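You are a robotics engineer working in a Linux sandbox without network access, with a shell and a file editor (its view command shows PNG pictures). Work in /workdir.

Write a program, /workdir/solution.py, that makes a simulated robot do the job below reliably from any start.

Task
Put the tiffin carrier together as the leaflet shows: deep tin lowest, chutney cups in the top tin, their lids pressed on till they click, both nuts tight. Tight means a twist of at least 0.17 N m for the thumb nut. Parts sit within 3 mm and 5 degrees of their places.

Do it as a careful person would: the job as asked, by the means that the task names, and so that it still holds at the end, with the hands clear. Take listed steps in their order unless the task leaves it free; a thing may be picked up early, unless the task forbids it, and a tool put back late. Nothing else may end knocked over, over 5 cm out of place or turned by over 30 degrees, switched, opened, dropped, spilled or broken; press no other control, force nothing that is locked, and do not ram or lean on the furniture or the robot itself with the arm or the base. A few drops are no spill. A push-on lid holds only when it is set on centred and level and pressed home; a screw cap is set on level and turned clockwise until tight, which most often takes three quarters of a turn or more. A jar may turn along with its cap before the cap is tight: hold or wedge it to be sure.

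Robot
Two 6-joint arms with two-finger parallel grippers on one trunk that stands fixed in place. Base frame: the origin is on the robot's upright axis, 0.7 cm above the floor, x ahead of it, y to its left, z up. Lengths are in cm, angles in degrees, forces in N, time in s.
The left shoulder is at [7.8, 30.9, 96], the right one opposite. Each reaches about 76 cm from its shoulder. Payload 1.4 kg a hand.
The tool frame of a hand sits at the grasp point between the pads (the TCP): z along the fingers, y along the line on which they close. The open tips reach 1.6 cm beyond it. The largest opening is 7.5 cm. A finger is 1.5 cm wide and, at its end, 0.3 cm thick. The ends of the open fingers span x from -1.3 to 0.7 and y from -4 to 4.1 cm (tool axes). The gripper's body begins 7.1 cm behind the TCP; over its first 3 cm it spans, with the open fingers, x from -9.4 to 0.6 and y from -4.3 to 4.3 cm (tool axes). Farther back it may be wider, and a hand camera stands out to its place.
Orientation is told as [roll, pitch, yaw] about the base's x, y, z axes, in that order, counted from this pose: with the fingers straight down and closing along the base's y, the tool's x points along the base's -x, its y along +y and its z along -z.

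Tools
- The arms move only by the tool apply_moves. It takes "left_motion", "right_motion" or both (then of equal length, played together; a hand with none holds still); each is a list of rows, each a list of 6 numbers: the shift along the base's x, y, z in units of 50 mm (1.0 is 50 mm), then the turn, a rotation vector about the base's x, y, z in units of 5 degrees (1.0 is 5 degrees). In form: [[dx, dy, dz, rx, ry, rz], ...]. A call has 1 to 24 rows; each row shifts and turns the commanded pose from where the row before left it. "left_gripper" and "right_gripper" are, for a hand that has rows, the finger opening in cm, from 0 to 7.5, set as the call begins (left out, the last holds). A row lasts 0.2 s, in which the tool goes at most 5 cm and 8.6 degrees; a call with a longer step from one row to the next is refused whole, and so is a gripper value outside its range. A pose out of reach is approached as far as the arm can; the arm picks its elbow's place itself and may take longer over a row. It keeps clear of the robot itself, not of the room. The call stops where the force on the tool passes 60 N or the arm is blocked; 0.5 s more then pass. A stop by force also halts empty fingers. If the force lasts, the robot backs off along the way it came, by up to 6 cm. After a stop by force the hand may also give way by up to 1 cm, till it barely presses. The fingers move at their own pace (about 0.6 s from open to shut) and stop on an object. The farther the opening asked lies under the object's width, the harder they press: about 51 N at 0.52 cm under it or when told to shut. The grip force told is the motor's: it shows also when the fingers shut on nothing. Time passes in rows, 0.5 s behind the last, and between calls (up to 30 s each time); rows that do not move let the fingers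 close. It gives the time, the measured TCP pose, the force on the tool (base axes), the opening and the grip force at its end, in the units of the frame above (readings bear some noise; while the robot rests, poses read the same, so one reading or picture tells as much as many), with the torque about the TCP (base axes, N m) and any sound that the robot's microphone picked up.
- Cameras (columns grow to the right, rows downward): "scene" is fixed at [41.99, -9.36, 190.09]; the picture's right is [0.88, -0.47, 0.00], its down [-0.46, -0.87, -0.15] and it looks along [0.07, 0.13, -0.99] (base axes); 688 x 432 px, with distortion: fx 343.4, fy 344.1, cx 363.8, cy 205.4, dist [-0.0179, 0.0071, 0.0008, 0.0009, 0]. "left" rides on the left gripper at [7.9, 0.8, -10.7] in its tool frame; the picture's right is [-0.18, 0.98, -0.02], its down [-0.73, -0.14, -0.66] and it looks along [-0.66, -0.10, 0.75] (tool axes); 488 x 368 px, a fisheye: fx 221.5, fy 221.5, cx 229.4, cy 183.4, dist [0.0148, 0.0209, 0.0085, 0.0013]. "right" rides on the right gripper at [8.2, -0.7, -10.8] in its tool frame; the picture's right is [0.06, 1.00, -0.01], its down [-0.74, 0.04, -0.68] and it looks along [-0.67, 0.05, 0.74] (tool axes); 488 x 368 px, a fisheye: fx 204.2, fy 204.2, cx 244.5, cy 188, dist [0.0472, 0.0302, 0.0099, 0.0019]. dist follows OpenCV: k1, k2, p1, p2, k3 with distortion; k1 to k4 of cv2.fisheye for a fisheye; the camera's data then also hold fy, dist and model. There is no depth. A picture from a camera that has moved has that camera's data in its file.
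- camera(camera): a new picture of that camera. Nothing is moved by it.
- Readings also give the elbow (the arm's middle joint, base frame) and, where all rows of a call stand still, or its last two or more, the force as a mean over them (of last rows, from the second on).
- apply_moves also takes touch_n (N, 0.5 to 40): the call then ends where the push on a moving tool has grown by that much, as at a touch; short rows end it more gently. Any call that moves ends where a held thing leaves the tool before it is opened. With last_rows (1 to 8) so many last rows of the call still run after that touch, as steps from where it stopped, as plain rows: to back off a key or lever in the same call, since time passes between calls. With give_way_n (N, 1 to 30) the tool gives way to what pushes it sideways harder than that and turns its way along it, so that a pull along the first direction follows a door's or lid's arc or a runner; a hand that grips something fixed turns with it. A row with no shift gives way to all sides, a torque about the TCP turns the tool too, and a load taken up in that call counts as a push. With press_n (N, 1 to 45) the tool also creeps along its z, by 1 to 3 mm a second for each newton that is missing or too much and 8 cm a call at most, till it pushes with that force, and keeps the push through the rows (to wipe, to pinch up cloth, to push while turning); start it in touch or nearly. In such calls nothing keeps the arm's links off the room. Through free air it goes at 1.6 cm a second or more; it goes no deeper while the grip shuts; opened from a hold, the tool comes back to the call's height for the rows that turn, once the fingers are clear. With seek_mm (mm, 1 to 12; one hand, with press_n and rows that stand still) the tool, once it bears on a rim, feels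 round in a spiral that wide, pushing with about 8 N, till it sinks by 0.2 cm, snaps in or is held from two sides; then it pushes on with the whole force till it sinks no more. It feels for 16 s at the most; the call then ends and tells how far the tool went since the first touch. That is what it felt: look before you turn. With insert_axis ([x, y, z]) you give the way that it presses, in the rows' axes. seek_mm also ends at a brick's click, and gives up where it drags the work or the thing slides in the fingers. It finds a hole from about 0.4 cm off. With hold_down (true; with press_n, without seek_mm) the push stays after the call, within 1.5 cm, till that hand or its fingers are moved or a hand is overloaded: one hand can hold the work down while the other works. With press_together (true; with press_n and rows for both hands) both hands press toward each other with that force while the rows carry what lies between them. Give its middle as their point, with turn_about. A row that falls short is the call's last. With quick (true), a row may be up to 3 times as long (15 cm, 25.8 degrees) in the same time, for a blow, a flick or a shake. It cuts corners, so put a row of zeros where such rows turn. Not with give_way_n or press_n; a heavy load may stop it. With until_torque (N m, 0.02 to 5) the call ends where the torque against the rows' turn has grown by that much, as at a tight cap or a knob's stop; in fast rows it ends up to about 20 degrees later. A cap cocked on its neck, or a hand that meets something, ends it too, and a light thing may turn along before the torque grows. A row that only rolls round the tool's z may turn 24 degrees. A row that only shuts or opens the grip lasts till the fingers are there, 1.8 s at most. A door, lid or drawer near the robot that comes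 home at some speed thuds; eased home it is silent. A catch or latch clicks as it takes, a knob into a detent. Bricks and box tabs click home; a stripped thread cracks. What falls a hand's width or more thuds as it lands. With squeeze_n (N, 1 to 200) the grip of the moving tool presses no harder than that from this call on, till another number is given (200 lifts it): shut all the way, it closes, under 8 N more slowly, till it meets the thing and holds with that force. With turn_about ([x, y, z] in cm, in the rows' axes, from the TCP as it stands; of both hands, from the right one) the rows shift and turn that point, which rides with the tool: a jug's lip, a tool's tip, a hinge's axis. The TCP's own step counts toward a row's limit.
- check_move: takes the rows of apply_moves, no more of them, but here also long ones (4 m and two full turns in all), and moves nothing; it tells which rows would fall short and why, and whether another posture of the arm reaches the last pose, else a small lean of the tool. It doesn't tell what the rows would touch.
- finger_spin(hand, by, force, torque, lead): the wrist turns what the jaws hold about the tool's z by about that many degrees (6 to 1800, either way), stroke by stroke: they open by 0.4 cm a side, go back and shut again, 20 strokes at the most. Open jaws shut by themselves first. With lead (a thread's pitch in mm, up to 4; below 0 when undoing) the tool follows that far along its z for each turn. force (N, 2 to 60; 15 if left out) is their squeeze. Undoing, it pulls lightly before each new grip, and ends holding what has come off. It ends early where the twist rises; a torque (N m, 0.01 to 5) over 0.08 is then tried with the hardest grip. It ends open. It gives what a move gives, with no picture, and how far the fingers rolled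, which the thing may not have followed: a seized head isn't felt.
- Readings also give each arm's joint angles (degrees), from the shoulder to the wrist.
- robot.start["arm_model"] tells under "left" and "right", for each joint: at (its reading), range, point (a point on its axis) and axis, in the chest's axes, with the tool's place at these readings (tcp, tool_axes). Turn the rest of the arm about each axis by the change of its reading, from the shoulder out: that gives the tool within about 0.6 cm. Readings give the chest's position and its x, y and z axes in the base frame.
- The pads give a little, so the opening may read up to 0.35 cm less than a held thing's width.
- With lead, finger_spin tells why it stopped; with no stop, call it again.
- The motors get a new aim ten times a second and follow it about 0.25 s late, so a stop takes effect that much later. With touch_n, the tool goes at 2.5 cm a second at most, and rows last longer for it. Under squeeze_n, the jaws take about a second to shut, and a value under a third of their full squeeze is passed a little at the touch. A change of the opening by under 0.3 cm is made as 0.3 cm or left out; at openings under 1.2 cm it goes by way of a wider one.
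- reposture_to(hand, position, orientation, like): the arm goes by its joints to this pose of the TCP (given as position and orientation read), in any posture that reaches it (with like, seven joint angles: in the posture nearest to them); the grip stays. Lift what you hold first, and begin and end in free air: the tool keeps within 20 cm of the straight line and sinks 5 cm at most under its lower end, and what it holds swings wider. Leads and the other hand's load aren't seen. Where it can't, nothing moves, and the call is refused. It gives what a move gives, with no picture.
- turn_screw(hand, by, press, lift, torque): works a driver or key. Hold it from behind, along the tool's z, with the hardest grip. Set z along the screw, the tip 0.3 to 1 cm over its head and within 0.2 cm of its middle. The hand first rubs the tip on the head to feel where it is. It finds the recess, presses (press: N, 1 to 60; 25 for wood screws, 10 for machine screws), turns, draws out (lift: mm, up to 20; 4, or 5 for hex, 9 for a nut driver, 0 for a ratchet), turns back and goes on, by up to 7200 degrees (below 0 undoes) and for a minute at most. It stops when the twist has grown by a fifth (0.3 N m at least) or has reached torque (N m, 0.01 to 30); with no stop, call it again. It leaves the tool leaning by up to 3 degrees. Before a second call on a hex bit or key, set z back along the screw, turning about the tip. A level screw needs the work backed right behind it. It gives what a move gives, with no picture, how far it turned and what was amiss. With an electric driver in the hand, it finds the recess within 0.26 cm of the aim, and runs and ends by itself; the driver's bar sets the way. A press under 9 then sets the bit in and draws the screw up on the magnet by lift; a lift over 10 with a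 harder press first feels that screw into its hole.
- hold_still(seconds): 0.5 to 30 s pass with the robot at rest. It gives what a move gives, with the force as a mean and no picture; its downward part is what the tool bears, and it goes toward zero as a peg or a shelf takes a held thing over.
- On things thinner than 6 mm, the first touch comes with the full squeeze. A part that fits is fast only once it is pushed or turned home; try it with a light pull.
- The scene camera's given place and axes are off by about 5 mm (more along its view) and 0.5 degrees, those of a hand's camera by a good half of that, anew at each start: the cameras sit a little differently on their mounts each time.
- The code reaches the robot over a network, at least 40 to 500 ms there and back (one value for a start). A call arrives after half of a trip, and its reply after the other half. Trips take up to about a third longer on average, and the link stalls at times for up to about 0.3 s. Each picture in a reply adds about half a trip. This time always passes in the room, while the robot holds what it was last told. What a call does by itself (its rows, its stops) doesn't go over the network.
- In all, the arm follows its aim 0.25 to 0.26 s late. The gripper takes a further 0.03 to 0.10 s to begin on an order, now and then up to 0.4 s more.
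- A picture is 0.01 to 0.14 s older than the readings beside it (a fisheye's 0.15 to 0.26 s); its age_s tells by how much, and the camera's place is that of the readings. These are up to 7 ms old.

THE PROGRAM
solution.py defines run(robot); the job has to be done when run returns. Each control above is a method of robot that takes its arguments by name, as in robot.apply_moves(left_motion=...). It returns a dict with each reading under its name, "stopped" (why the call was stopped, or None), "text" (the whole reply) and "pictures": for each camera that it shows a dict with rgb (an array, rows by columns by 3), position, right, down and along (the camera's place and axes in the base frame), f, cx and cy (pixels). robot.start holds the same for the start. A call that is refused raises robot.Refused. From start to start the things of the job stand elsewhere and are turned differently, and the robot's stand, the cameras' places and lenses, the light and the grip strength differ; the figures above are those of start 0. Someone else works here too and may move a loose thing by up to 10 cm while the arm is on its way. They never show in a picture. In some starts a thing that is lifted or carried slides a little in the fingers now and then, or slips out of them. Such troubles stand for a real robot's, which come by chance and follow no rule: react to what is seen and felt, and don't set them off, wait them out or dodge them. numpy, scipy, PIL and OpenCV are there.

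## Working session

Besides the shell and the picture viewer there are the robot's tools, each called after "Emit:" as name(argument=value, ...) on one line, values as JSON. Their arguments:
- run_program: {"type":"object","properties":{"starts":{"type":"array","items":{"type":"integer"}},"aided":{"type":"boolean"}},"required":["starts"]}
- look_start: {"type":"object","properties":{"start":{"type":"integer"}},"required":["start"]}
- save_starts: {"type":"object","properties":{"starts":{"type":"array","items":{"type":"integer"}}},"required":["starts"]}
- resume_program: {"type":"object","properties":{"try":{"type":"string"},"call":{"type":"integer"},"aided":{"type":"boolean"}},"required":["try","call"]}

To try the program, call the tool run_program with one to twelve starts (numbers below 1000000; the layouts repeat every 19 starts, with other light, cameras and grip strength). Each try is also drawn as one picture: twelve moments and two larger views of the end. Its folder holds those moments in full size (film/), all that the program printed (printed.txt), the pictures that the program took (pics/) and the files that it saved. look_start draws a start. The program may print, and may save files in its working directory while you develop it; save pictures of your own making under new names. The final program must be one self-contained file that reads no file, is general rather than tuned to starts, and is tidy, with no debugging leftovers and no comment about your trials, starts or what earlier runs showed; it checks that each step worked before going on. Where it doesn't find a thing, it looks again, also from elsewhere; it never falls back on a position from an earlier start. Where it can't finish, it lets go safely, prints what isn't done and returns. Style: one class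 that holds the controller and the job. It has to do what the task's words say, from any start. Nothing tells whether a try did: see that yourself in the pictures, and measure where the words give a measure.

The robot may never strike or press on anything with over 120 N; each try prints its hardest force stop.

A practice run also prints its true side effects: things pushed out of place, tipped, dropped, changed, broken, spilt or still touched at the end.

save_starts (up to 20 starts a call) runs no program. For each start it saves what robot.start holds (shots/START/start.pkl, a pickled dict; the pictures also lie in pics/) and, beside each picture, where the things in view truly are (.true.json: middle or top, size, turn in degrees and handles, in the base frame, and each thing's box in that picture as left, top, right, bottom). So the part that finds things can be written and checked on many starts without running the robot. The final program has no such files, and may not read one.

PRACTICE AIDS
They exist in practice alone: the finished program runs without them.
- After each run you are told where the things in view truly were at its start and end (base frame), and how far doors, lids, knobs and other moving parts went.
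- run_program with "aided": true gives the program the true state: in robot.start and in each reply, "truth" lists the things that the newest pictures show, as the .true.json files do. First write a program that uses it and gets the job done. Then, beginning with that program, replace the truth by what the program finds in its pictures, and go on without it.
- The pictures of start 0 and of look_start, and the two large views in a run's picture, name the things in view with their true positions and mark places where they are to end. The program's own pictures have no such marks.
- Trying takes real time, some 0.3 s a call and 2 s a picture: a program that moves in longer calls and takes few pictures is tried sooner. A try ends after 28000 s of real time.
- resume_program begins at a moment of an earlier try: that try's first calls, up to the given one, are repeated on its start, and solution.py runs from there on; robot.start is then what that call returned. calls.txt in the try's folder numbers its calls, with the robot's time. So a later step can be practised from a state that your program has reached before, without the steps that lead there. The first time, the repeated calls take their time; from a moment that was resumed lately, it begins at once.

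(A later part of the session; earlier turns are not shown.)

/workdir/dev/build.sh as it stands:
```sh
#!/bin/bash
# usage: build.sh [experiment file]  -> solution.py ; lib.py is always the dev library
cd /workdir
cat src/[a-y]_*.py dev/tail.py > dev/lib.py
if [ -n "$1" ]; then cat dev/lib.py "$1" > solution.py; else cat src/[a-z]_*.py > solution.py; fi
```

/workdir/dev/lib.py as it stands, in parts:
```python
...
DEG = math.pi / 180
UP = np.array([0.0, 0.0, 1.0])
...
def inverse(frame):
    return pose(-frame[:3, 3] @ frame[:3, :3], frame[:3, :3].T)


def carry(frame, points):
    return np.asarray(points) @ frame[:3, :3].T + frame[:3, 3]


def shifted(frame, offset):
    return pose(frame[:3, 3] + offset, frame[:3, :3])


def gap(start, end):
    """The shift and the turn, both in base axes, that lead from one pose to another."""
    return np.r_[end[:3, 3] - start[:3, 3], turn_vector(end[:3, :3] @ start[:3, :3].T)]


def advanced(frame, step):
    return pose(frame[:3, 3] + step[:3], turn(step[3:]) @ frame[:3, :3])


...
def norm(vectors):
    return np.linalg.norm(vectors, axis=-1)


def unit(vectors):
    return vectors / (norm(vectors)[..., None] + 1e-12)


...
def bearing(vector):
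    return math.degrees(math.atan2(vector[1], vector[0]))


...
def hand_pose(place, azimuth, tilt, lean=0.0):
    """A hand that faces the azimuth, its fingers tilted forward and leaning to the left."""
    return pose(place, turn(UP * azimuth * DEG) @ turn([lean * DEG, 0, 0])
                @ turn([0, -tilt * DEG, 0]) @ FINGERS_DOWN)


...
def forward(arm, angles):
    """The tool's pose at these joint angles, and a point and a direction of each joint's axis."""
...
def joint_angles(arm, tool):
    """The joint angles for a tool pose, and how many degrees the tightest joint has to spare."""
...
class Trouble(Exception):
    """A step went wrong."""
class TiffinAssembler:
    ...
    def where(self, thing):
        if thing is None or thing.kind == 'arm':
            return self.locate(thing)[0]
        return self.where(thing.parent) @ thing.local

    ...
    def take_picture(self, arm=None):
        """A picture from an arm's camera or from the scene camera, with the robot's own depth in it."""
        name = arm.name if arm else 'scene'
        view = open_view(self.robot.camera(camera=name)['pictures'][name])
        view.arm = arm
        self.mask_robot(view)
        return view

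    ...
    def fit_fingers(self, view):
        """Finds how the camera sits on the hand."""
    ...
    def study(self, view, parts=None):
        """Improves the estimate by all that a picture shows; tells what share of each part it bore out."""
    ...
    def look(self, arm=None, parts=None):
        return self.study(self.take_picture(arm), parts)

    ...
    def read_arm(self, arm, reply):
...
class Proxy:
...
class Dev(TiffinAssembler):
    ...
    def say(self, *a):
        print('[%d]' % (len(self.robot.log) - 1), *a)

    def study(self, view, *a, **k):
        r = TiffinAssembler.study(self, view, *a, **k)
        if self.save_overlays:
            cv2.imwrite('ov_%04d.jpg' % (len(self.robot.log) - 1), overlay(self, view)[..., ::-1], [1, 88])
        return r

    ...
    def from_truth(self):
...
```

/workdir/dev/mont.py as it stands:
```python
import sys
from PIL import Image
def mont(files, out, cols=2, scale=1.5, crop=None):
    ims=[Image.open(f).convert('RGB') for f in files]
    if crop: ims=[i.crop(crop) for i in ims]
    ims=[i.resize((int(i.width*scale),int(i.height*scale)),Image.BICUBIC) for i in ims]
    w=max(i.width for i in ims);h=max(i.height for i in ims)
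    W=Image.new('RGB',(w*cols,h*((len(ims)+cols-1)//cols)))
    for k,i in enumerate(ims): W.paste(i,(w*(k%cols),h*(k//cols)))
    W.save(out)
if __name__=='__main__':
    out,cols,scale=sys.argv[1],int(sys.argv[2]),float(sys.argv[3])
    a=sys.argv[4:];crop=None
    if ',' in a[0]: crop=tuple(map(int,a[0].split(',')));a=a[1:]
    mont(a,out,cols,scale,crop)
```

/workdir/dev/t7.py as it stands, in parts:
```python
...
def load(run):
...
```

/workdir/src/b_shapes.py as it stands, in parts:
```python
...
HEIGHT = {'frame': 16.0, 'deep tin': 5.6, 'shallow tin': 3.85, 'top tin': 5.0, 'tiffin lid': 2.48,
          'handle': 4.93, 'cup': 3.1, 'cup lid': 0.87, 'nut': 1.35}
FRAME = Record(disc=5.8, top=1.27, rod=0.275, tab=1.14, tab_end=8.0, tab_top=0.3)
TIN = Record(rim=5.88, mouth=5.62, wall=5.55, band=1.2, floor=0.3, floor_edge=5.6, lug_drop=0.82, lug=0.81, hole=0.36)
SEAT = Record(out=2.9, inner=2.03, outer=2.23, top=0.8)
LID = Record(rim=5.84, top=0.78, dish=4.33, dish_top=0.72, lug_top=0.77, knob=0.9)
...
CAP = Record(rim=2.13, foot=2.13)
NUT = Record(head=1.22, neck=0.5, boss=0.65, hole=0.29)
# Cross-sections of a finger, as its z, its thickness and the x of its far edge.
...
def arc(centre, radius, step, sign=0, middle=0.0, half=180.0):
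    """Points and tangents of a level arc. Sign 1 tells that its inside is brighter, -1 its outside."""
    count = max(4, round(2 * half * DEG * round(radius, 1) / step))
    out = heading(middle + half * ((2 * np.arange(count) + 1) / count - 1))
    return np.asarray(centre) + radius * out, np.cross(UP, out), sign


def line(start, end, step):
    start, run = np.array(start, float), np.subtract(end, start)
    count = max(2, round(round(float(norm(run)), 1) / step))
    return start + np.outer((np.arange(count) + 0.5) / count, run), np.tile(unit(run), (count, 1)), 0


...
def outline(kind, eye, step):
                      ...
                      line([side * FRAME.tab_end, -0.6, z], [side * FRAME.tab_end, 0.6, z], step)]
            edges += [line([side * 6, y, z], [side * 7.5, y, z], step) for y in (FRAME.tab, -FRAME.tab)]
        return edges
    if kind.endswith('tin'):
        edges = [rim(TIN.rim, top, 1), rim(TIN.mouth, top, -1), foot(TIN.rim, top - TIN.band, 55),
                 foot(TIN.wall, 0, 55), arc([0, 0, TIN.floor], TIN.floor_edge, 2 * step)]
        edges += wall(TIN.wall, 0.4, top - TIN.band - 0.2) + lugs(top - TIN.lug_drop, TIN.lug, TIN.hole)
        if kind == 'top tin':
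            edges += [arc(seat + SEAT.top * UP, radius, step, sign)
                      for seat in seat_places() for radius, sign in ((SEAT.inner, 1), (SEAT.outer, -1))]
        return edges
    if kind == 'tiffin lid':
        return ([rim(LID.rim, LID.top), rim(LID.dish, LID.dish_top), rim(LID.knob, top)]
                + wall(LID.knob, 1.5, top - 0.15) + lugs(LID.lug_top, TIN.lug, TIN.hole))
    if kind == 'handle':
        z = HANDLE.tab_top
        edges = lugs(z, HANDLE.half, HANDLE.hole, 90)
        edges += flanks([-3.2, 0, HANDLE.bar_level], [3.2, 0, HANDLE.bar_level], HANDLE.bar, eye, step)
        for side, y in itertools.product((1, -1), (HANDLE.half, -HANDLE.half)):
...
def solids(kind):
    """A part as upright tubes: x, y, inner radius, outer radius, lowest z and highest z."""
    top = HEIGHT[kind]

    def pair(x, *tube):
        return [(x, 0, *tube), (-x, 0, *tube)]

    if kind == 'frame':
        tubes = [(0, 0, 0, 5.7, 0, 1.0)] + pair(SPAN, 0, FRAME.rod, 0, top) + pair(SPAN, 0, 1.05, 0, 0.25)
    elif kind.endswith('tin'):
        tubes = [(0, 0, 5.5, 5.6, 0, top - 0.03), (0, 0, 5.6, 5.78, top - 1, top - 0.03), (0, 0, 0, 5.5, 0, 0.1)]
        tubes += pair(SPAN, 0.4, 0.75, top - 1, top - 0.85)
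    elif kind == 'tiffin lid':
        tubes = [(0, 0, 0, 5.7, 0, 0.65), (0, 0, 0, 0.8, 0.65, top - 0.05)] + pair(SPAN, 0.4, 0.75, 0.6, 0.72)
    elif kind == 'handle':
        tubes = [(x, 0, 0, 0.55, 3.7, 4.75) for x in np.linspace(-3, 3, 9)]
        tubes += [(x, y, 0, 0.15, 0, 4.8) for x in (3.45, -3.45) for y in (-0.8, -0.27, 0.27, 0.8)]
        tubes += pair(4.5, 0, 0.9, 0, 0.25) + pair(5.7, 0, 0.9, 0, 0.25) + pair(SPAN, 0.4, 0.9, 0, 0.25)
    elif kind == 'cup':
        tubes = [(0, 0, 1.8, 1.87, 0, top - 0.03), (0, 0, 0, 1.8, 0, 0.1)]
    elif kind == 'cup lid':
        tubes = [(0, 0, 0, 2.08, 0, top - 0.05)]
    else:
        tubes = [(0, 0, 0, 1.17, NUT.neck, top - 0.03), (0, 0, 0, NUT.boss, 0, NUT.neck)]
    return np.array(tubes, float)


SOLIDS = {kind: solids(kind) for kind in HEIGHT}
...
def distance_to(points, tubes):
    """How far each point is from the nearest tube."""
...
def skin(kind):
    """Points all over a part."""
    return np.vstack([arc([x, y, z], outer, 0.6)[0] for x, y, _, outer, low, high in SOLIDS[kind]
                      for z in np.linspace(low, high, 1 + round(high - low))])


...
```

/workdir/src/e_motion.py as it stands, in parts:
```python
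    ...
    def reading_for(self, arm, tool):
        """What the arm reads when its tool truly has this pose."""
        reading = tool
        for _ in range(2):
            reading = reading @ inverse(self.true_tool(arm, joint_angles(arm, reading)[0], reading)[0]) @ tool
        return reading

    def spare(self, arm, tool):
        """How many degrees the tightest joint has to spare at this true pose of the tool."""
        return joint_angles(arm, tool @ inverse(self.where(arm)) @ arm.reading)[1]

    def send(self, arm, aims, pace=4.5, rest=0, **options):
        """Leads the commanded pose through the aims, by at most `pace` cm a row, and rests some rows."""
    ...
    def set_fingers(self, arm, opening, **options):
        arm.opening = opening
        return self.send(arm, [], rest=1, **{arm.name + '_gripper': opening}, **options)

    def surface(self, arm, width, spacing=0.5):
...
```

View /workdir/v/a.png

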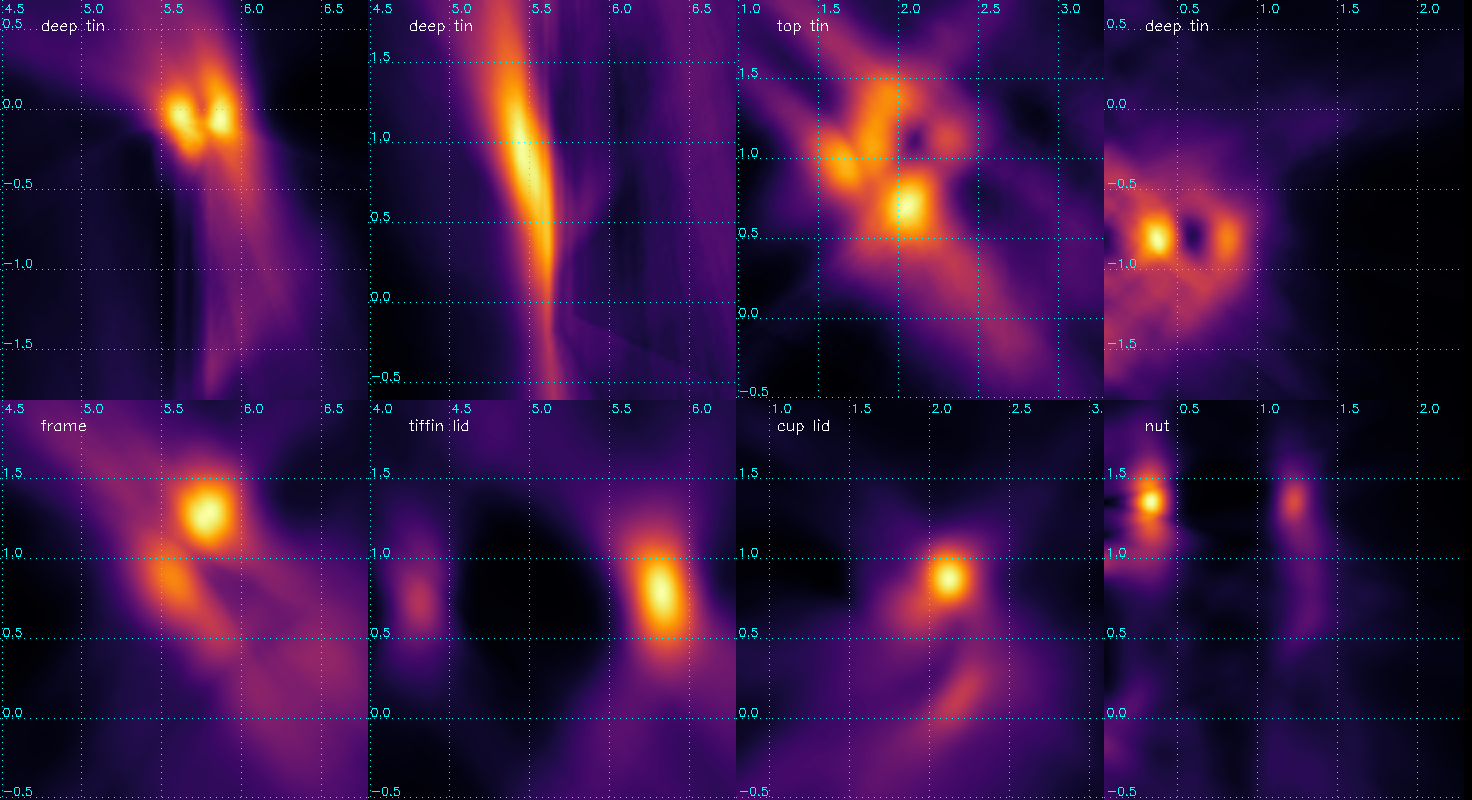

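```bash
cd /workdir/src && python3 - <<'E'
import re
s=open('b_shapes.py').read()
s=s.replace("TIN = Record(rim=5.88, mouth=5.62, wall=5.55, band=1.2, floor=0.3, floor_edge=5.6, lug_drop=0.82, lug=0.81, hole=0.36)","TIN = Record(rim=5.86, mouth=5.62, wall=5.6, band=1.2, floor=0.7, floor_edge=5.55, lug_drop=0.81, lug=0.81, hole=0.37)")
s=s.replace("SEAT = Record(out=2.9, inner=2.03, outer=2.23, top=0.8)","SEAT = Record(out=2.9, inner=2.03, outer=2.25, top=1.12)")
s=s.replace("""            edges += [arc(seat + SEAT.top * UP, radius, step, sign)
                      for seat in seat_places() for radius, sign in ((SEAT.inner, 1), (SEAT.outer, -1))]
""","""            edges += [arc(seat + z * UP, radius, step, sign, bearing(eye - seat) + side, 85)
                      for seat in seat_places() for radius, z, sign, side in (
                          (SEAT.inner, SEAT.top, 1, 0), (SEAT.outer, TIN.floor, -1, 0),
                          (SEAT.inner, TIN.floor, 1, 180), (SEAT.outer, SEAT.top, -1, 180))]
""")
s=s.replace("(0, 0, 0, 5.5, 0, 0.1)]","(0, 0, 0, 5.5, 0, 0.55)]")
s=s.replace("NUT = Record(head=1.22, neck=0.5, boss=0.65, hole=0.29)","NUT = Record(head=1.22, neck=0.5, boss=0.65, hole=0.33)")
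open('b_shapes.py','w').write(s)
E
cat >> e_motion.py <<'E'
    def obstacles(self, arm, ignore=()):
        """The parts and the other arm as tubes, each group with its bounding ball."""
        groups = []
        for part in self.parts:
            if part is not arm.load and not any(part is other for other in ignore):
                frame, tubes = self.where(part), self.scale * SOLIDS[part.kind]
                half = self.scale * HEIGHT[part.kind] / 2
                radius = math.hypot(half, np.max(norm(tubes[:, :2]) + tubes[:, 3]))
                groups.append((inverse(frame), tubes, carry(frame, half * UP), radius))
        return groups

    def clearance(self, points, obstacles, enough=3.0):
        """How far the points keep from the obstacles, as far as that is less than enough."""
        low, high = points.min(0), points.max(0)
        for to_part, tubes, centre, radius in obstacles:
            if norm(centre - centre.clip(low, high)) < radius + enough:
                near = points[norm(points - centre) < radius + enough]
                if len(near):
                    enough = min(enough, distance_to(carry(to_part, near), tubes).min())
        return enough

    def body(self, arm, spacing=0.5):
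        """Points on the hand and on what it holds, in the tool's axes."""
        points = self.surface(arm, max(arm.width, arm.opening), spacing)
        if arm.load:
            points = np.vstack([points, carry(arm.load.local, self.scale * skin(arm.load.kind))])
        return points

    def within_reach(self, arm, tool):
        """The pose, drawn in toward the shoulder as far as the arm needs."""
        for _ in range(40):
            if self.spare(arm, tool) > 1:
                return tool
            tool = shifted(tool, 0.5 * unit((arm.foot - tool[:3, 3]) * [1, 1, 0]))
        return None

    def route(self, arm, target, height):
        """Poses that rise to a height, swing over by the joints and sink to the target."""
        start = self.where(arm)
        legs = [[self.within_reach(arm, shifted(end, rise * UP))
                 for rise in np.linspace(0, max(0, height - end[2, 3]), 2 + int(max(0, height - end[2, 3]) / 2.5))]
                for end in (start, target)]
        legs[0][0] = start
        if any(step is None for step in legs[0] + legs[1]):
            return None
        first, last = legs[0][-1], legs[1][-1]
        to_reading = inverse(start) @ arm.reading
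        ends = [joint_angles(arm, end @ to_reading)[0] for end in (first, last)]
        swing = []
        count = 2 + int(max(norm(gap(first, last)[:3]) / 3, np.abs(ends[1] - ends[0]).max() / 6))
        for share in np.linspace(0, 1, count)[1:-1]:
            step = forward(arm, ends[0] + share * (ends[1] - ends[0]))[0] @ inverse(to_reading)
            step[2, 3] = first[2, 3] + share * (last[2, 3] - first[2, 3])
            swing.append(self.within_reach(arm, step))
        if any(step is None for step in swing):
            return None
        return legs[0][1:] + swing + legs[1][::-1]

    def travel(self, arm, target, margin=2.0):
        """Moves the hand and its load to the target on the lowest path that keeps clear of everything."""
        obstacles, points, start = self.obstacles(arm), self.body(arm, 0.8), self.where(arm)
        margin = min([margin] + [0.7 * self.clearance(carry(end, points), obstacles) for end in (start, target)])
        for height in np.arange(min(start[2, 3], target[2, 3]), self.where(self.frame)[2, 3] + 34, 2.0):
            path = self.route(arm, target, height)
            if path and all(self.clearance(carry(step, points), obstacles, margin) >= margin for step in path):
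                path = [step for step, before in zip(path, [start] + path) if norm(gap(before, step)) > 1e-3]
                return self.send(arm, [self.reading_for(arm, step) for step in path], rest=1)
        raise Trouble(f'the {arm.name} arm finds no free path')

E
cat > ../dev/x4.py <<'E'


def run(robot):
    r = Proxy(robot); d = Dev(r)
    try:
        d.from_truth(); L, R = d.arms
        for a in d.arms: v = d.take_picture(a); d.fit_fingers(v); d.study(v)
        d.look()
        F = d.where(d.frame); fx, fy, fz = F[:3, 3]
        # side views of the left hand
        d.travel(R, hand_pose([30, -12, 104], 90, 20)); d.look(R)
        for az, g, tilt in ((0, 7.5, 0), (0, 0, 0), (-90, 3, 0), (0, 3, 35)):
            d.travel(L, hand_pose([36, 2, 90], az, tilt)); d.set_fingers(L, g); d.look(R); d.look(L)
        d.set_fingers(L, 2.5)
        d.travel(R, hand_pose([30, -35, 95], 0, 10))
        rng = np.random.default_rng(1)
        out = []
        for k in range(6):
            T = hand_pose([fx + rng.uniform(-6, -2), fy + rng.uniform(0, 8), fz + 21], rng.uniform(-80, -20), rng.uniform(25, 45))
            if d.spare(L, T) < 5: continue
            d.travel(L, T); want = L.aim; es = []
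            for it in range(6):
                e = gap(L.reading, want); es.append(np.r_[e[:3], e[3:] / DEG])
                d.send(L, [advanced(L.aim, e)])
            for it in range(6):
                e = gap(L.reading, want); es.append(np.r_[e[:3], e[3:] / DEG])
                want = shifted(want, -.4 * UP)
                d.send(L, [advanced(L.aim, e * .6 + [0, 0, -.4, 0, 0, 0])], pace=.2)
            out.append(es)
        pickle.dump(out, open('ctl.pkl', 'wb'))
        # touch the table beyond the frame, or in front of it
        d.set_fingers(L, 0)
        spots = [np.array([x, y, fz]) for x in np.arange(fx - 15, fx - 8, 1.) for y in np.arange(fy - 3, fy + 4, 1.)]
        ob = d.obstacles(L)
        for tilt in (20, 40):
            p = max(spots, key=lambda p: d.clearance(carry(hand_pose(p + 1.6 * UP, -30, tilt), d.body(L)), ob, 5))
            d.travel(L, hand_pose(p + 4 * UP, -30, tilt)); d.look(L)
            d.say('f0', L.force)
            d.send(L, [shifted(L.aim, -4 * UP)], pace=.3, touch_n=6)
            d.say('touch tilt', tilt, 'z', d.where(L)[2, 3] - d.where(d.frame)[2, 3], L.force, L.reading[:3, 3]); d.look(L)
            for k in range(4):
                d.send(L, [shifted(L.aim, -.4 * UP * (k > 0))]); d.say('  z %.2f' % (d.where(L)[2, 3] - d.where(d.frame)[2, 3]), gap(L.aim, L.reading)[:3], L.force)
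            d.look(L)
            d.send(L, [shifted(L.aim, 5 * UP)]); d.say('up', gap(L.aim, L.reading)[:3], L.force)
    except Exception:
        traceback.print_exc()
    pickle.dump(r.log, open('log.pkl', 'wb'))
E
../dev/build.sh dev/x4.py
```

```text
(no output)
```

Emit:
run_program(starts=[0], aided=true)

```text
start 0: the program ran to its end; ended at 87 s after 83 calls; force stops 0; side effects: none; picture: runs/006_start0/film.png
truly, at the start (base frame, cm): tiffin frame middle [59.6, -3.3, 81.5], turned -103.0 degrees; deep tiffin tin middle [52.1, 32.5, 76.9], turned -72.0 degrees; shallow tiffin tin middle [53.7, 17.7, 76.1], turned -2.0 degrees; top tiffin tin middle [69.4, 14.0, 76.7], turned -49.0 degrees; tiffin lid middle [71.3, 32.0, 75.4], turned 124.0 degrees; tiffin handle middle [66.0, -29.2, 76.6], turned 89.0 degrees; chutney cup middle [48.9, -29.3, 75.7], turned 32.0 degrees; chutney cup middle [41.0, -32.8, 74.9], turned 67.0 degrees; chutney cup middle [48.3, -3.1, 74.9], turned -180.0 degrees; cup lid middle [50.8, -18.9, 74.6], turned 63.0 degrees; cup lid middle [55.4, -27.7, 74.6], turned -107.0 degrees; cup lid middle [50.3, -35.1, 74.6], turned 90.0 degrees; thumb nut middle [42.4, -10.8, 74.0], turned -60.0 degrees; thumb nut middle [54.2, -43.8, 74.0], turned -149.0 degrees; cup board middle [57.9, -26.2, 73.7], turned -94.0 degrees
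truly, at the end (base frame, cm): tiffin frame middle [59.6, -3.3, 81.5], turned -103.0 degrees; deep tiffin tin middle [52.1, 32.5, 76.9], turned -72.0 degrees; shallow tiffin tin middle [53.7, 17.7, 76.1], turned -2.0 degrees; top tiffin tin middle [69.4, 14.0, 76.7], turned -49.0 degrees; tiffin lid middle [71.3, 32.0, 75.4], turned 124.0 degrees; tiffin handle middle [66.0, -29.2, 76.6], turned 89.0 degrees; chutney cup middle [48.9, -29.3, 75.7], turned 32.0 degrees; chutney cup middle [41.0, -32.8, 74.9], turned 67.0 degrees; chutney cup middle [48.3, -3.1, 74.9], turned -180.0 degrees; cup lid middle [50.8, -18.9, 74.6], turned 63.0 degrees; cup lid middle [55.4, -27.7, 74.6], turned -107.0 degrees; cup lid middle [50.3, -35.1, 74.6], turned 90.0 degrees; thumb nut middle [42.4, -10.8, 74.0], turned -60.0 degrees; thumb nut middle [54.2, -43.8, 74.0], turned -149.0 degrees; cup board middle [57.9, -26.2, 73.7], turned -94.0 degrees; tin board middle [61.9, 22.7, 73.7], turned -94.0 degrees
[65] f0 [ 1.3 -0.8  2.3]
[66]   !! stopped in row 3 (left hand): the force on the tool changed by as much as was asked; the commanded pose now lies on the row's line, as far along as the tool got stopped in row 3 (left hand): the force on the tool changed by as much as was asked; the commanded pose now lies on the row's line, as far along as the tool got
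[66] touch tilt 20 z 4.568764266003129 [-0.4  1.4  0. ] [44.41 -6.31 77.83]
[68]   z 4.50 [-0.05  0.01 -0.06] [ 0.4 -0.5  0.8]
[69]   z 4.45 [ 0.04 -0.05  0.29] [ 0.9 -0.4  0.3]
[70]   z 4.20 [ 0.06 -0.05  0.44] [0.1 0.7 0.9]
[71]   z 3.72 [-0.01 -0.07  0.36] [0.7 0.9 2. ]
[73] up [-0.26  0.22 -0.45] [-4.   4.3 -0.4]
[75] f0 [ 1.7 -0.5 -0.9]
[76]   !! stopped in row 9 (left hand): the force on the tool changed by as much as was asked; the commanded pose now lies on the row's line, as far along as the tool got stopped in row 9 (left hand): the force on the tool changed by as much as was asked; the commanded pose now lies on the row's line, as far along as the tool got
[76] touch tilt 40 z 1.7076001187301273 [ 1.6 -0.4 -1.9] [44.66 -5.95 74.74]
[78]   z 1.65 [ 0.01  0.03 -0.05] [-0.8  1.  -0.9]
[79]   z 1.69 [ 0.08 -0.02  0.39] [-0.3  0.   0.9]
[80]   z 1.56 [ 0.14 -0.02  0.66] [-0.7  0.6  1.7]
[81]   z 1.52 [ 0.15 -0.01  1.02] [-2.3  2.2  3.7]
[83] up [-0.11  0.25 -0.2 ] [ 0.3  0.1 -1.6]
```

```bash
cd /workdir/runs/006_start0; ls | tr '\n' ' '; python3 -c "
import pickle,numpy as np
np.set_printoptions(precision=2,suppress=True,linewidth=200)
for es in pickle.load(open('ctl.pkl','rb')):
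    es=np.array(es); print('x',es[:,0],'\ny',es[:,1],'\nz',es[:,2],'\nr',np.linalg.norm(es[:,3:],axis=1)); print()
"; python3 ../../dev/mont.py ../../v/m0.png 2 1 $(ls ov_*.jpg | sed -n '5p;7p;9p;11p')
```

```text
calls.txt ctl.pkl film film.png log.pkl ov_0001.jpg ov_0002.jpg ov_0003.jpg ov_0005.jpg ov_0008.jpg ov_0009.jpg ov_0012.jpg ov_0013.jpg ov_0016.jpg ov_0017.jpg ov_0020.jpg ov_0021.jpg ov_0065.jpg ov_0067.jpg ov_0072.jpg ov_0075.jpg ov_0077.jpg ov_0082.jpg pics printed.txt solution.py x [-0.06  0.   -0.11  0.1   0.02  0.12  0.1  -0.01 -0.04  0.05  0.   -0.04] 
y [ 0.21  0.15  0.02  0.05 -0.12 -0.01  0.11 -0.04 -0.07 -0.13  0.06  0.01] 
z [-0.62 -0.1  -0.11  0.18  0.42  0.13 -0.13 -0.3  -0.05  0.19 -0.47 -0.28] 
r [0.88 0.25 0.41 0.56 0.44 0.3  0.39 0.29 0.29 0.1  0.38 0.34]

x [-0.    0.04  0.01  0.03  0.05 -0.03  0.02 -0.04 -0.04 -0.    0.01 -0.01] 
y [ 0.13  0.04  0.04  0.05  0.04  0.08 -0.01 -0.03 -0.01 -0.11  0.01  0.04] 
z [-0.73  0.19 -0.05  0.06  0.06  0.07  0.14  0.26 -0.02  0.07 -0.11 -0.18] 
r [1.21 0.15 0.24 0.21 0.32 0.2  0.26 0.26 0.26 0.33 0.35 0.35]

x [ 0.2   0.04 -0.1  -0.09  0.01  0.09  0.03 -0.04 -0.14  0.05  0.06 -0.07] 
y [ 0.35  0.13 -0.09 -0.02 -0.03  0.13 -0.08 -0.12 -0.11 -0.02 -0.07 -0.06] 
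z [-0.   -0.31 -0.4  -0.2   0.15  0.26  0.33  0.18 -0.22 -0.07 -0.29 -0.19] 
r [0.72 0.5  0.3  0.41 0.48 0.56 0.55 0.3  0.43 0.21 0.1  0.16]
```

View /workdir/v/m0.png

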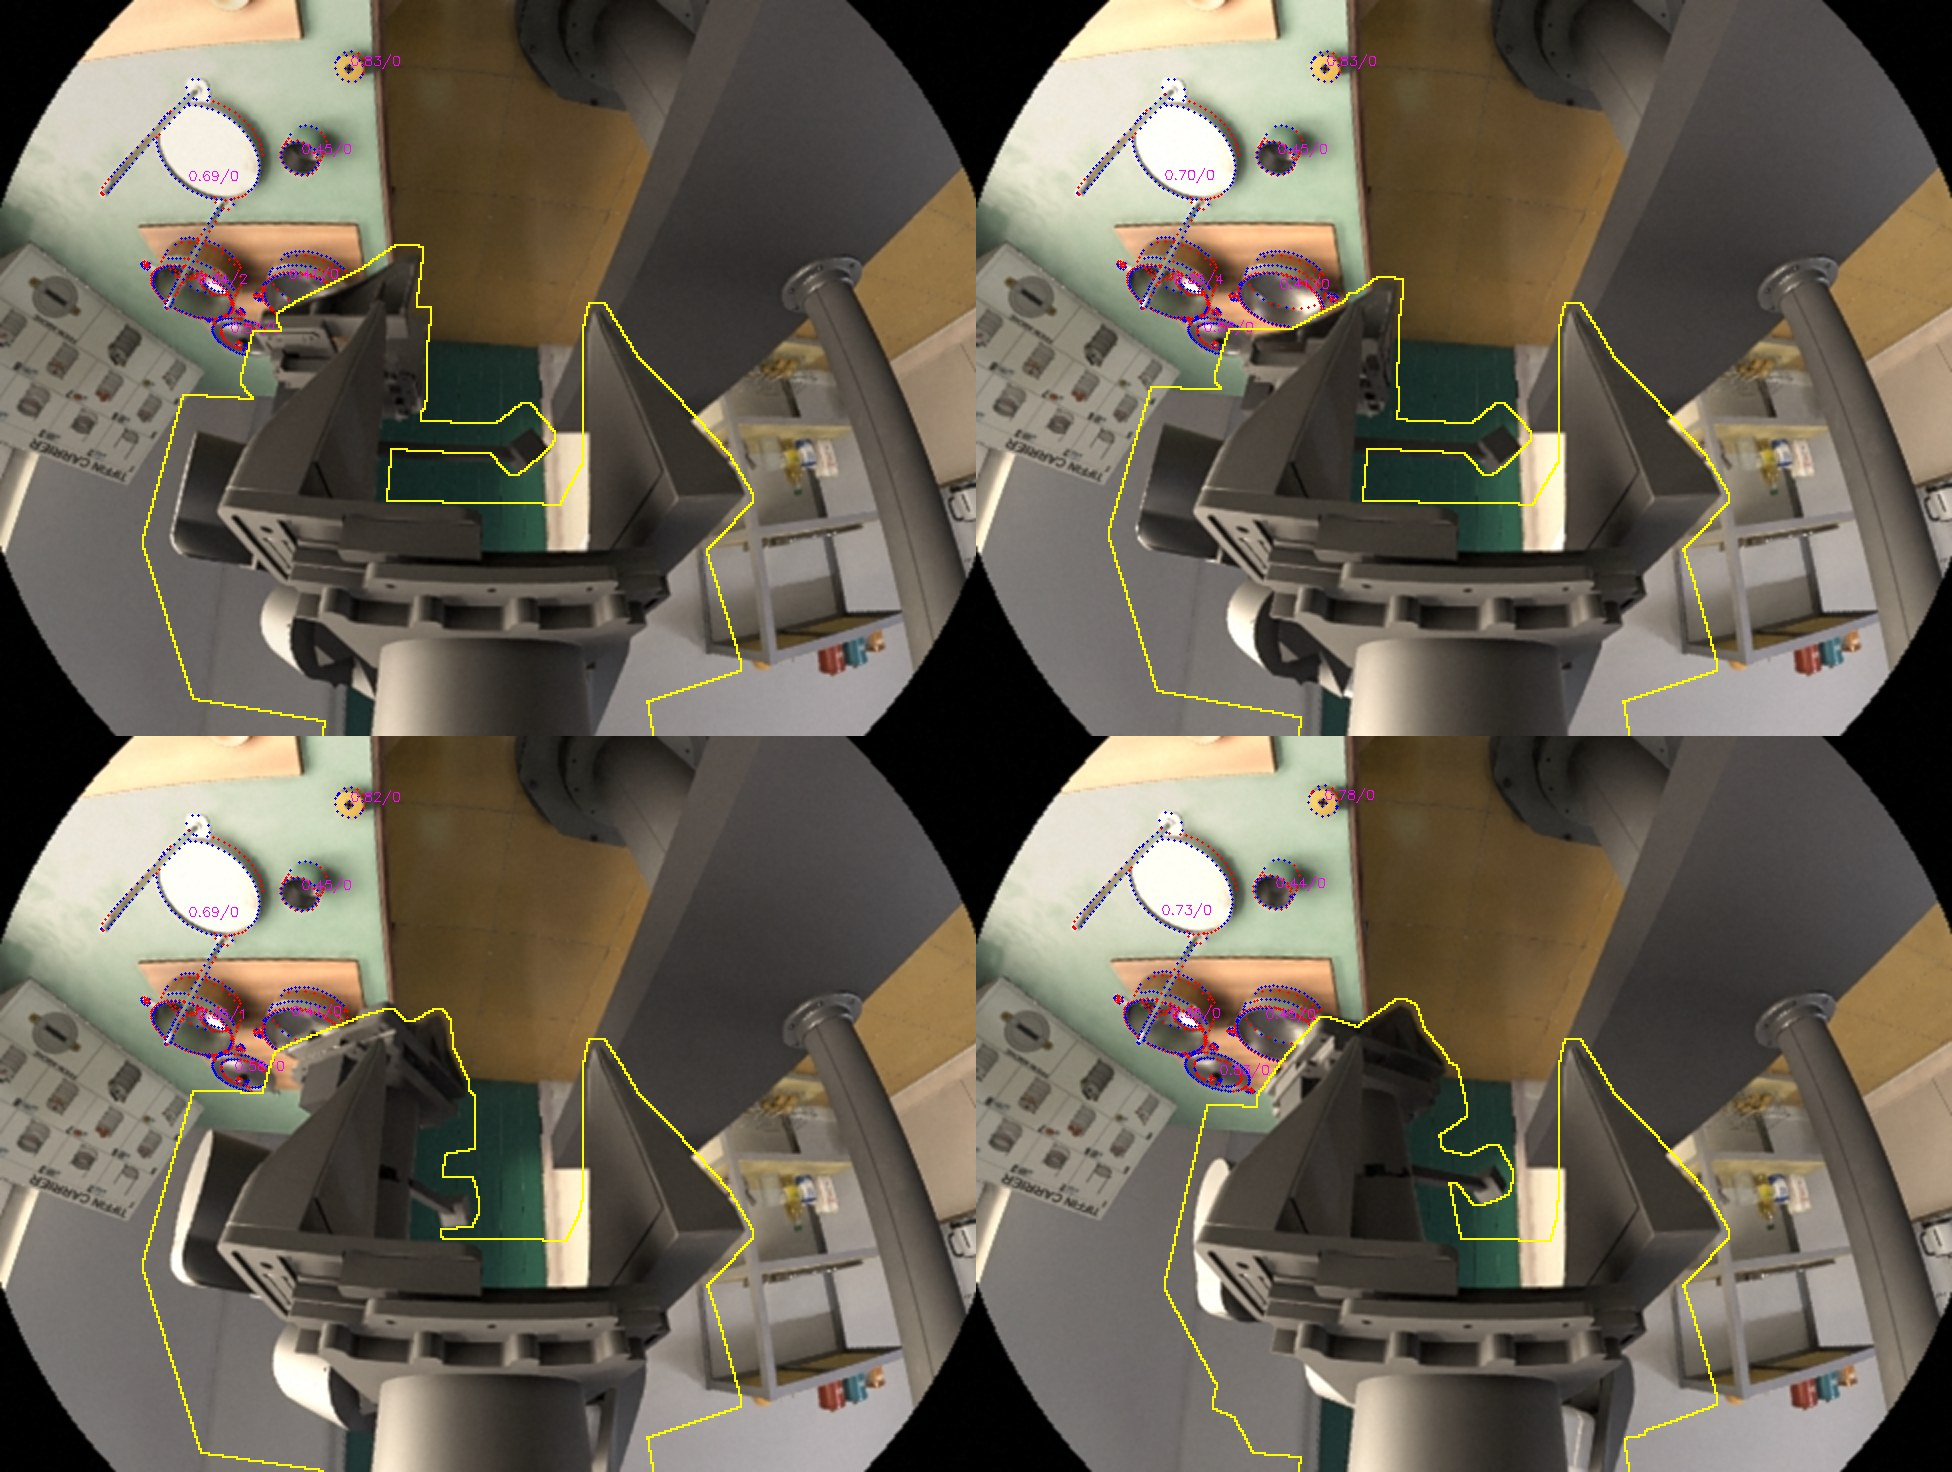

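```bash
cd /workdir && cat > dev/x5.py <<'E'


def run(robot):
    r = Proxy(robot); d = Dev(r)
    try:
        d.from_truth(); L, R = d.arms
        out = []
        def both(qs, n=1, rest=0, tag=''):
            kw = {}
            for a, q in zip(d.arms, qs):
                T = forward(a, q)[0]; s = gap(a.aim, T); a.aim = T
                kw[a.name + '_motion'] = [list(np.r_[s[:3], s[3:] / DEG] / 5 / n)] * n + [[0] * 6] * rest
            rep = r.apply_moves(**kw)
            for a in d.arms: d.read_arm(a, rep)
            out.append((tag, np.array(qs), np.array([joint_angles(a, a.reading)[0] for a in d.arms]), np.array([a.angles for a in d.arms]), rep['time_s'], np.array([a.force for a in d.arms]), np.array([a.reading[:3, 3] - a.aim[:3, 3] for a in d.arms])))
        d.travel(L, hand_pose([52, 18, 95], -40, 35)); d.travel(R, hand_pose([52, -20, 95], 20, 30))
        q = np.array([joint_angles(a, a.aim)[0] for a in d.arms])
        for k in range(6): both(q, tag='rest')
        for j in (0, 1, 2, 3):
            for s in [1] * 10 + [-1] * 14 + [0] * 3:
                q[:, j] += .12 * s; both(q, tag='j%d' % j)
        for j in (1, 2):
            for s in [1] * 6 + [-1] * 8:
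                q[:, j] += .25 * s; both(q, n=3, rest=3, tag='slow%d' % j)
        pickle.dump(out, open('ctl.pkl', 'wb'))
    except Exception:
        traceback.print_exc()
E
dev/build.sh dev/x5.py
```

```text
(no output)
```

Emit:
run_program(starts=[1], aided=true)

```text
start 1: the program ran to its end; ended at 142 s after 144 calls; force stops 0; side effects: none; picture: runs/007_start1/film.png
truly, at the start (base frame, cm): tiffin frame middle [59.0, -10.8, 81.7], turned -91.0 degrees; deep tiffin tin middle [52.9, 6.2, 77.3], turned 41.0 degrees; shallow tiffin tin middle [55.2, 23.2, 76.4], turned 164.0 degrees; top tiffin tin middle [69.1, 5.9, 77.0], turned -54.0 degrees; tiffin lid middle [74.4, 24.2, 75.7], turned 174.0 degrees; tiffin handle middle [45.9, -35.9, 76.9], turned -71.0 degrees; chutney cup middle [68.9, -47.7, 75.2], turned 124.0 degrees; chutney cup middle [43.8, -18.1, 75.2], turned 96.0 degrees; chutney cup middle [40.6, -29.7, 75.6], turned 104.0 degrees; cup lid middle [43.7, -10.7, 74.0], turned -135.0 degrees; cup lid middle [53.6, -30.5, 74.9], turned -15.0 degrees; cup lid middle [36.6, -40.6, 74.0], turned 179.0 degrees; thumb nut middle [52.8, -39.8, 75.1], turned 148.0 degrees; thumb nut middle [57.5, -28.1, 75.1], turned -51.0 degrees; cup board middle [54.5, -33.3, 74.0], turned -99.0 degrees; tin board middle [62.4, 15.1, 74.0], turned -99.0 degrees
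truly, at the end (base frame, cm): tiffin frame middle [59.0, -10.8, 81.7], turned -91.0 degrees; deep tiffin tin middle [52.9, 6.2, 77.3], turned 41.0 degrees; shallow tiffin tin middle [55.2, 23.2, 76.4], turned 164.0 degrees; top tiffin tin middle [69.1, 5.9, 77.0], turned -54.0 degrees; tiffin lid middle [74.4, 24.2, 75.7], turned 174.0 degrees; tiffin handle middle [45.9, -35.9, 76.9], turned -71.0 degrees; chutney cup middle [68.9, -47.7, 75.2], turned 124.0 degrees; chutney cup middle [43.8, -18.1, 75.2], turned 96.0 degrees; chutney cup middle [40.6, -29.7, 75.6], turned 104.0 degrees; cup lid middle [43.7, -10.7, 74.0], turned -135.0 degrees; cup lid middle [53.6, -30.5, 74.9], turned -15.0 degrees; cup lid middle [36.6, -40.6, 74.0], turned 179.0 degrees; thumb nut middle [52.8, -39.8, 75.1], turned 148.0 degrees; thumb nut middle [57.5, -28.1, 75.1], turned -51.0 degrees; tin board middle [62.4, 15.1, 74.0], turned -99.0 degrees; cup board middle [54.5, -33.3, 74.0], turned -99.0 degrees
```

```bash
cd /workdir/runs/007_start1; cat > ../../dev/t16.py <<'E'
import pickle,numpy as np,cv2,sys
O=pickle.load(open('ctl.pkl','rb'))
C=np.array([o[1] for o in O]);Q=np.array([o[2] for o in O]);A=np.array([o[3] for o in O])
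im=np.full((6*170,1800,3),255,np.uint8)
for a in range(2):
  for j in range(6):
    y0=j*170+110; x0=a*900
    for v in (-.5,0,.5,1,1.5): cv2.line(im,(x0,int(y0-60*v)),(x0+880,int(y0-60*v)),(225,)*3)
    for S,col in ((C,(0,0,0)),(Q,(0,0,255))):
        P=np.c_[x0+np.arange(len(O))*880/len(O),y0-60*(S[:,a,j]-C[0,a,j])].astype(np.int32)
        cv2.polylines(im,[P],False,col)
        for p in P: cv2.circle(im,tuple(p.tolist()),2,col,-1)
cv2.imwrite('/workdir/v/a.png',im)
print([o[4] for o in O[:10]])
E
python3 ../../dev/t16.py
```

```text
[6.6, 7.3, 8.1, 8.9, 9.6, 10.4, 11.1, 11.9, 12.6, 13.4]
```

View /workdir/v/a.png

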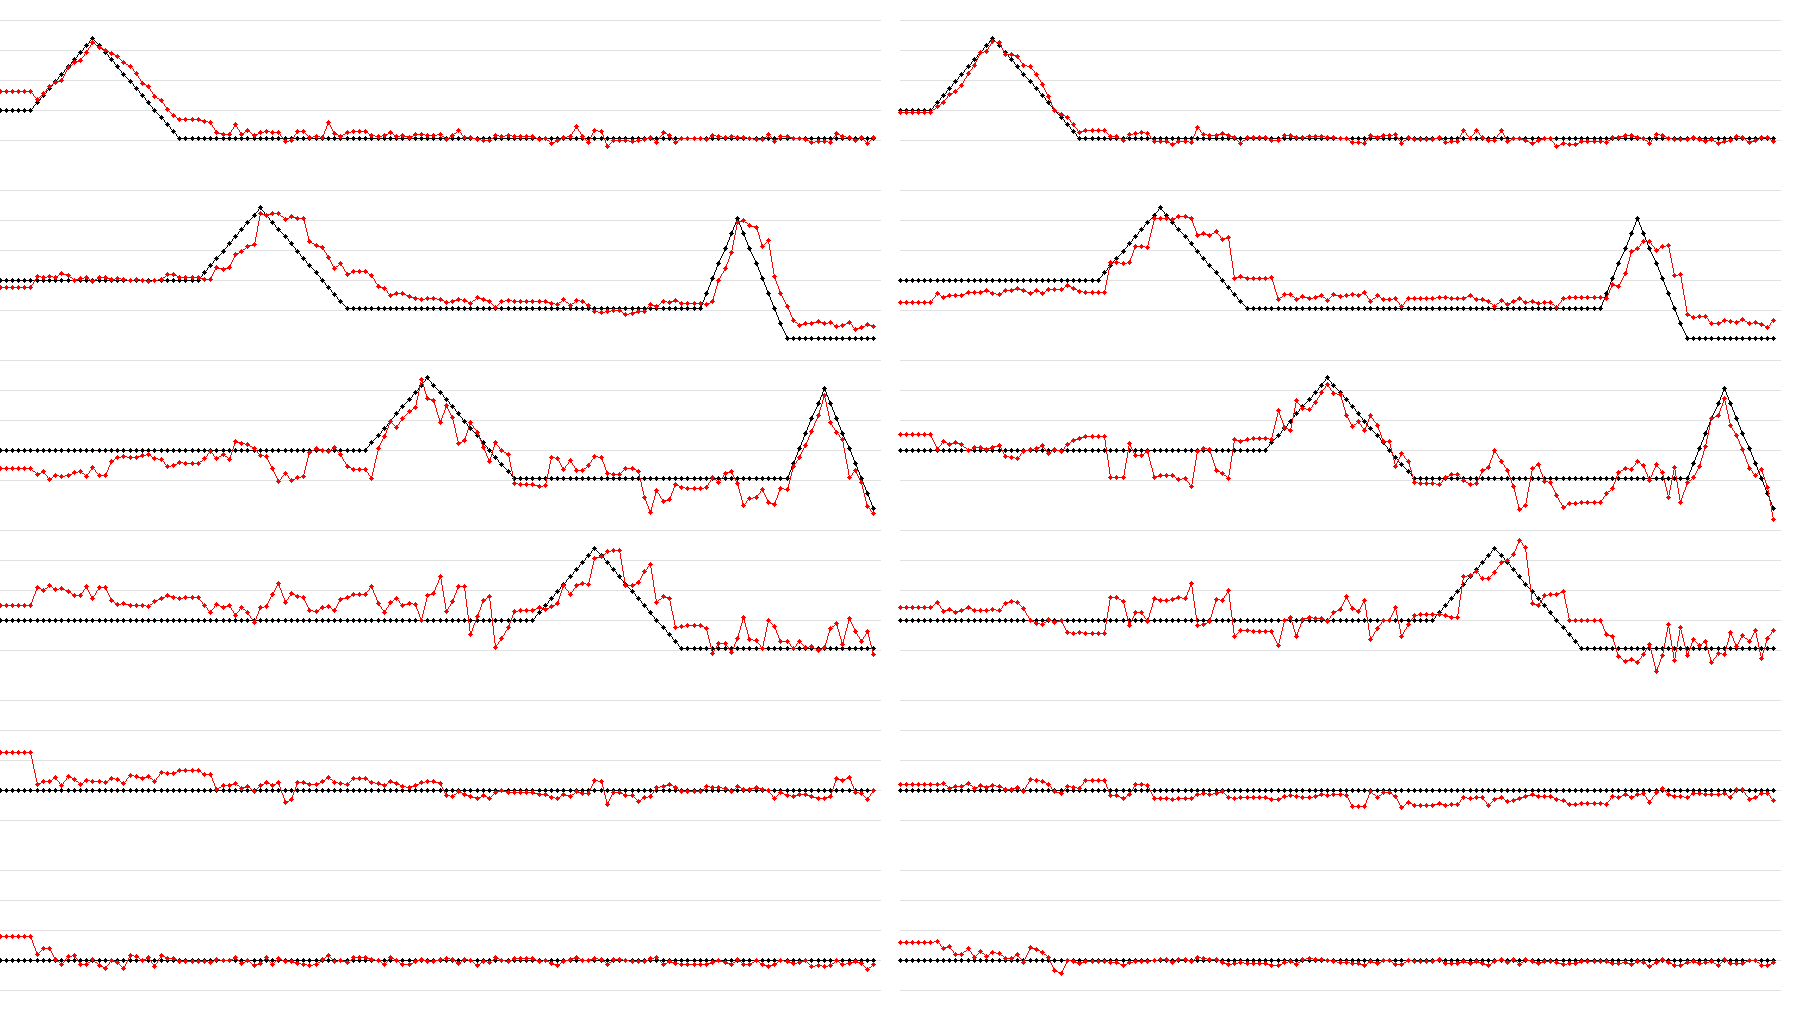

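```bash
cd /workdir/runs/007_start1; python3 - <<'E'
import pickle,numpy as np
np.set_printoptions(precision=2,suppress=True,linewidth=200)
O=pickle.load(open('ctl.pkl','rb'))
E=np.array([o[6] for o in O]); tags=np.array([o[0] for o in O])
for t in dict.fromkeys(tags):
    e=E[tags==t]; print(t,'mean',e.mean(0).ravel(),'std',e.std(0).ravel(),'dstd',np.diff(e,axis=0).std(0).ravel())
E
```

```text
rest mean [-0.   -0.11  0.21 -0.18 -0.07  0.12] std [0. 0. 0. 0. 0. 0.] dstd [0. 0. 0. 0. 0. 0.]
j0 mean [-0.05 -0.04  0.07 -0.04  0.02  0.12] std [0.04 0.1  0.05 0.04 0.1  0.03] dstd [0.01 0.03 0.02 0.02 0.05 0.03]
j1 mean [-0.05 -0.05 -0.09  0.02  0.06 -0.07] std [0.05 0.05 0.28 0.03 0.04 0.31] dstd [0.04 0.06 0.1  0.03 0.05 0.09]
j2 mean [-0.04 -0.03 -0.09 -0.    0.06 -0.14] std [0.04 0.03 0.09 0.04 0.02 0.08] dstd [0.06 0.03 0.09 0.05 0.03 0.08]
j3 mean [-0.06 -0.01 -0.06 -0.01  0.04 -0.07] std [0.07 0.05 0.1  0.06 0.05 0.1 ] dstd [0.07 0.06 0.08 0.06 0.06 0.08]
slow1 mean [ 0.   -0.02 -0.07 -0.    0.04 -0.1 ] std [0.05 0.03 0.27 0.03 0.02 0.3 ] dstd [0.06 0.04 0.14 0.03 0.03 0.13]
slow2 mean [ 0.02 -0.   -0.1   0.04  0.02 -0.14] std [0.05 0.02 0.04 0.07 0.02 0.07] dstd [0.05 0.03 0.05 0.07 0.03 0.07]
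```

```bash
cd /workdir; python3 - <<'E'
import json,glob,numpy as np
for s in range(19):
    T=json.load(open(glob.glob(f'shots/{s}/pics/*scene*.true.json')[0]))['things']
    d=lambda t,y:int(np.hypot(t['centre'][0]-6,t['centre'][1]-y))
    f=T[0]
    print(s,f['centre'][:2],f['yaw'],'L',d(f,30),'R',d(f,-30),'| tins',[d(t,30) for t in T if t['name'].endswith('tin') or t['name']=='tiffin lid'],'| R',[(t['name'].split()[-1][0],d(t,-30)) for t in T if t['name'] in('tiffin handle','chutney cup','cup lid','thumb nut')].__repr__().replace("'",'').replace(', ','').replace(')(',' '))
E
```

```text
0 [59.6, -3.3] -103.0 L 63 R 59 | tins [46, 49, 65, 65] | R [(h60 c42 c35 c50 l46 l49 l44 n41 n50)]
1 [59.0, -10.8] -91.0 L 66 R 56 | tins [52, 49, 67, 68] | R [(h40 c65 c39 c34 l42 l47 l32 n47 n51)]
2 [48.5, -3.9] -106.0 L 54 R 49 | tins [39, 41, 57, 54] | R [(h51 c28 c34 c39 l44 l41 l38 n29 n27)]
3 [52.5, 3.6] -75.0 L 53 R 57 | tins [36, 54, 51, 31] | R [(h62 c64 c58 c51 l40 l50 l47 n45 n46)]
4 [48.8, -5.3] -118.0 L 55 R 49 | tins [37, 49, 37, 62] | R [(h53 c47 c38 c37 l31 l43 l39 n55 n31)]
5 [50.9, -5.3] -85.0 L 57 R 51 | tins [39, 39, 56, 56] | R [(h51 c26 c52 c46 l42 l38 l41 n31 n35)]
6 [56.9, 7.9] -92.0 L 55 R 63 | tins [39, 41, 55, 63] | R [(h59 c56 c39 c53 l49 l45 l41 n49 n58)]
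7 [55.0, -11.6] -119.0 L 64 R 52 | tins [48, 65, 65, 48] | R [(h52 c37 c27 c29 l48 l41 l43 n41 n44)]
8 [55.0, -2.3] -114.0 L 58 R 56 | tins [45, 42, 60, 62] | R [(h51 c41 c44 c35 l49 l41 l50 n30 n30)]
9 [63.2, -1.7] -80.0 L 65 R 63 | tins [48, 48, 66, 68] | R [(h59 c48 c44 c48 l35 l47 l55 n53 n39)]
10 [55.7, -0.4] -103.0 L 58 R 57 | tins [38, 38, 55, 54] | R [(h56 c38 c49 c31 l49 l45 l41 n51 n62)]
11 [55.4, -2.3] -117.0 L 59 R 56 | tins [47, 64, 64, 47] | R [(h57 c49 c46 c32 l47 l44 l39 n38 n49)]
12 [59.7, 4.0] -81.0 L 59 R 63 | tins [49, 47, 63, 64] | R [(h60 c34 c44 c40 l54 l48 l34 n47 n57)]
13 [50.9, 2.0] -92.0 L 52 R 55 | tins [44, 45, 59, 60] | R [(h51 c31 c38 c43 l47 l41 l32 n54 n33)]
14 [52.7, -3.6] -72.0 L 57 R 53 | tins [40, 39, 57, 58] | R [(h49 c30 c41 c23 l38 l35 l41 n46 n27)]
15 [50.8, -9.0] -90.0 L 59 R 49 | tins [44, 48, 61, 65] | R [(h48 c27 c40 c29 l26 l39 l35 n44 n45)]
16 [52.1, 15.7] -86.0 L 48 R 64 | tins [37, 43, 52, 61] | R [(h60 c46 c48 c42 l58 l49 l51 n41 n58)]
17 [60.0, 0.5] -79.0 L 61 R 62 | tins [39, 39, 57, 54] | R [(h58 c45 c34 c39 l44 l49 l42 n46 n54)]
18 [51.6, 7.6] -89.0 L 50 R 59 | tins [39, 42, 56, 57] | R [(h50 c24 c26 c39 l47 l40 l33 n42 n66)]
```

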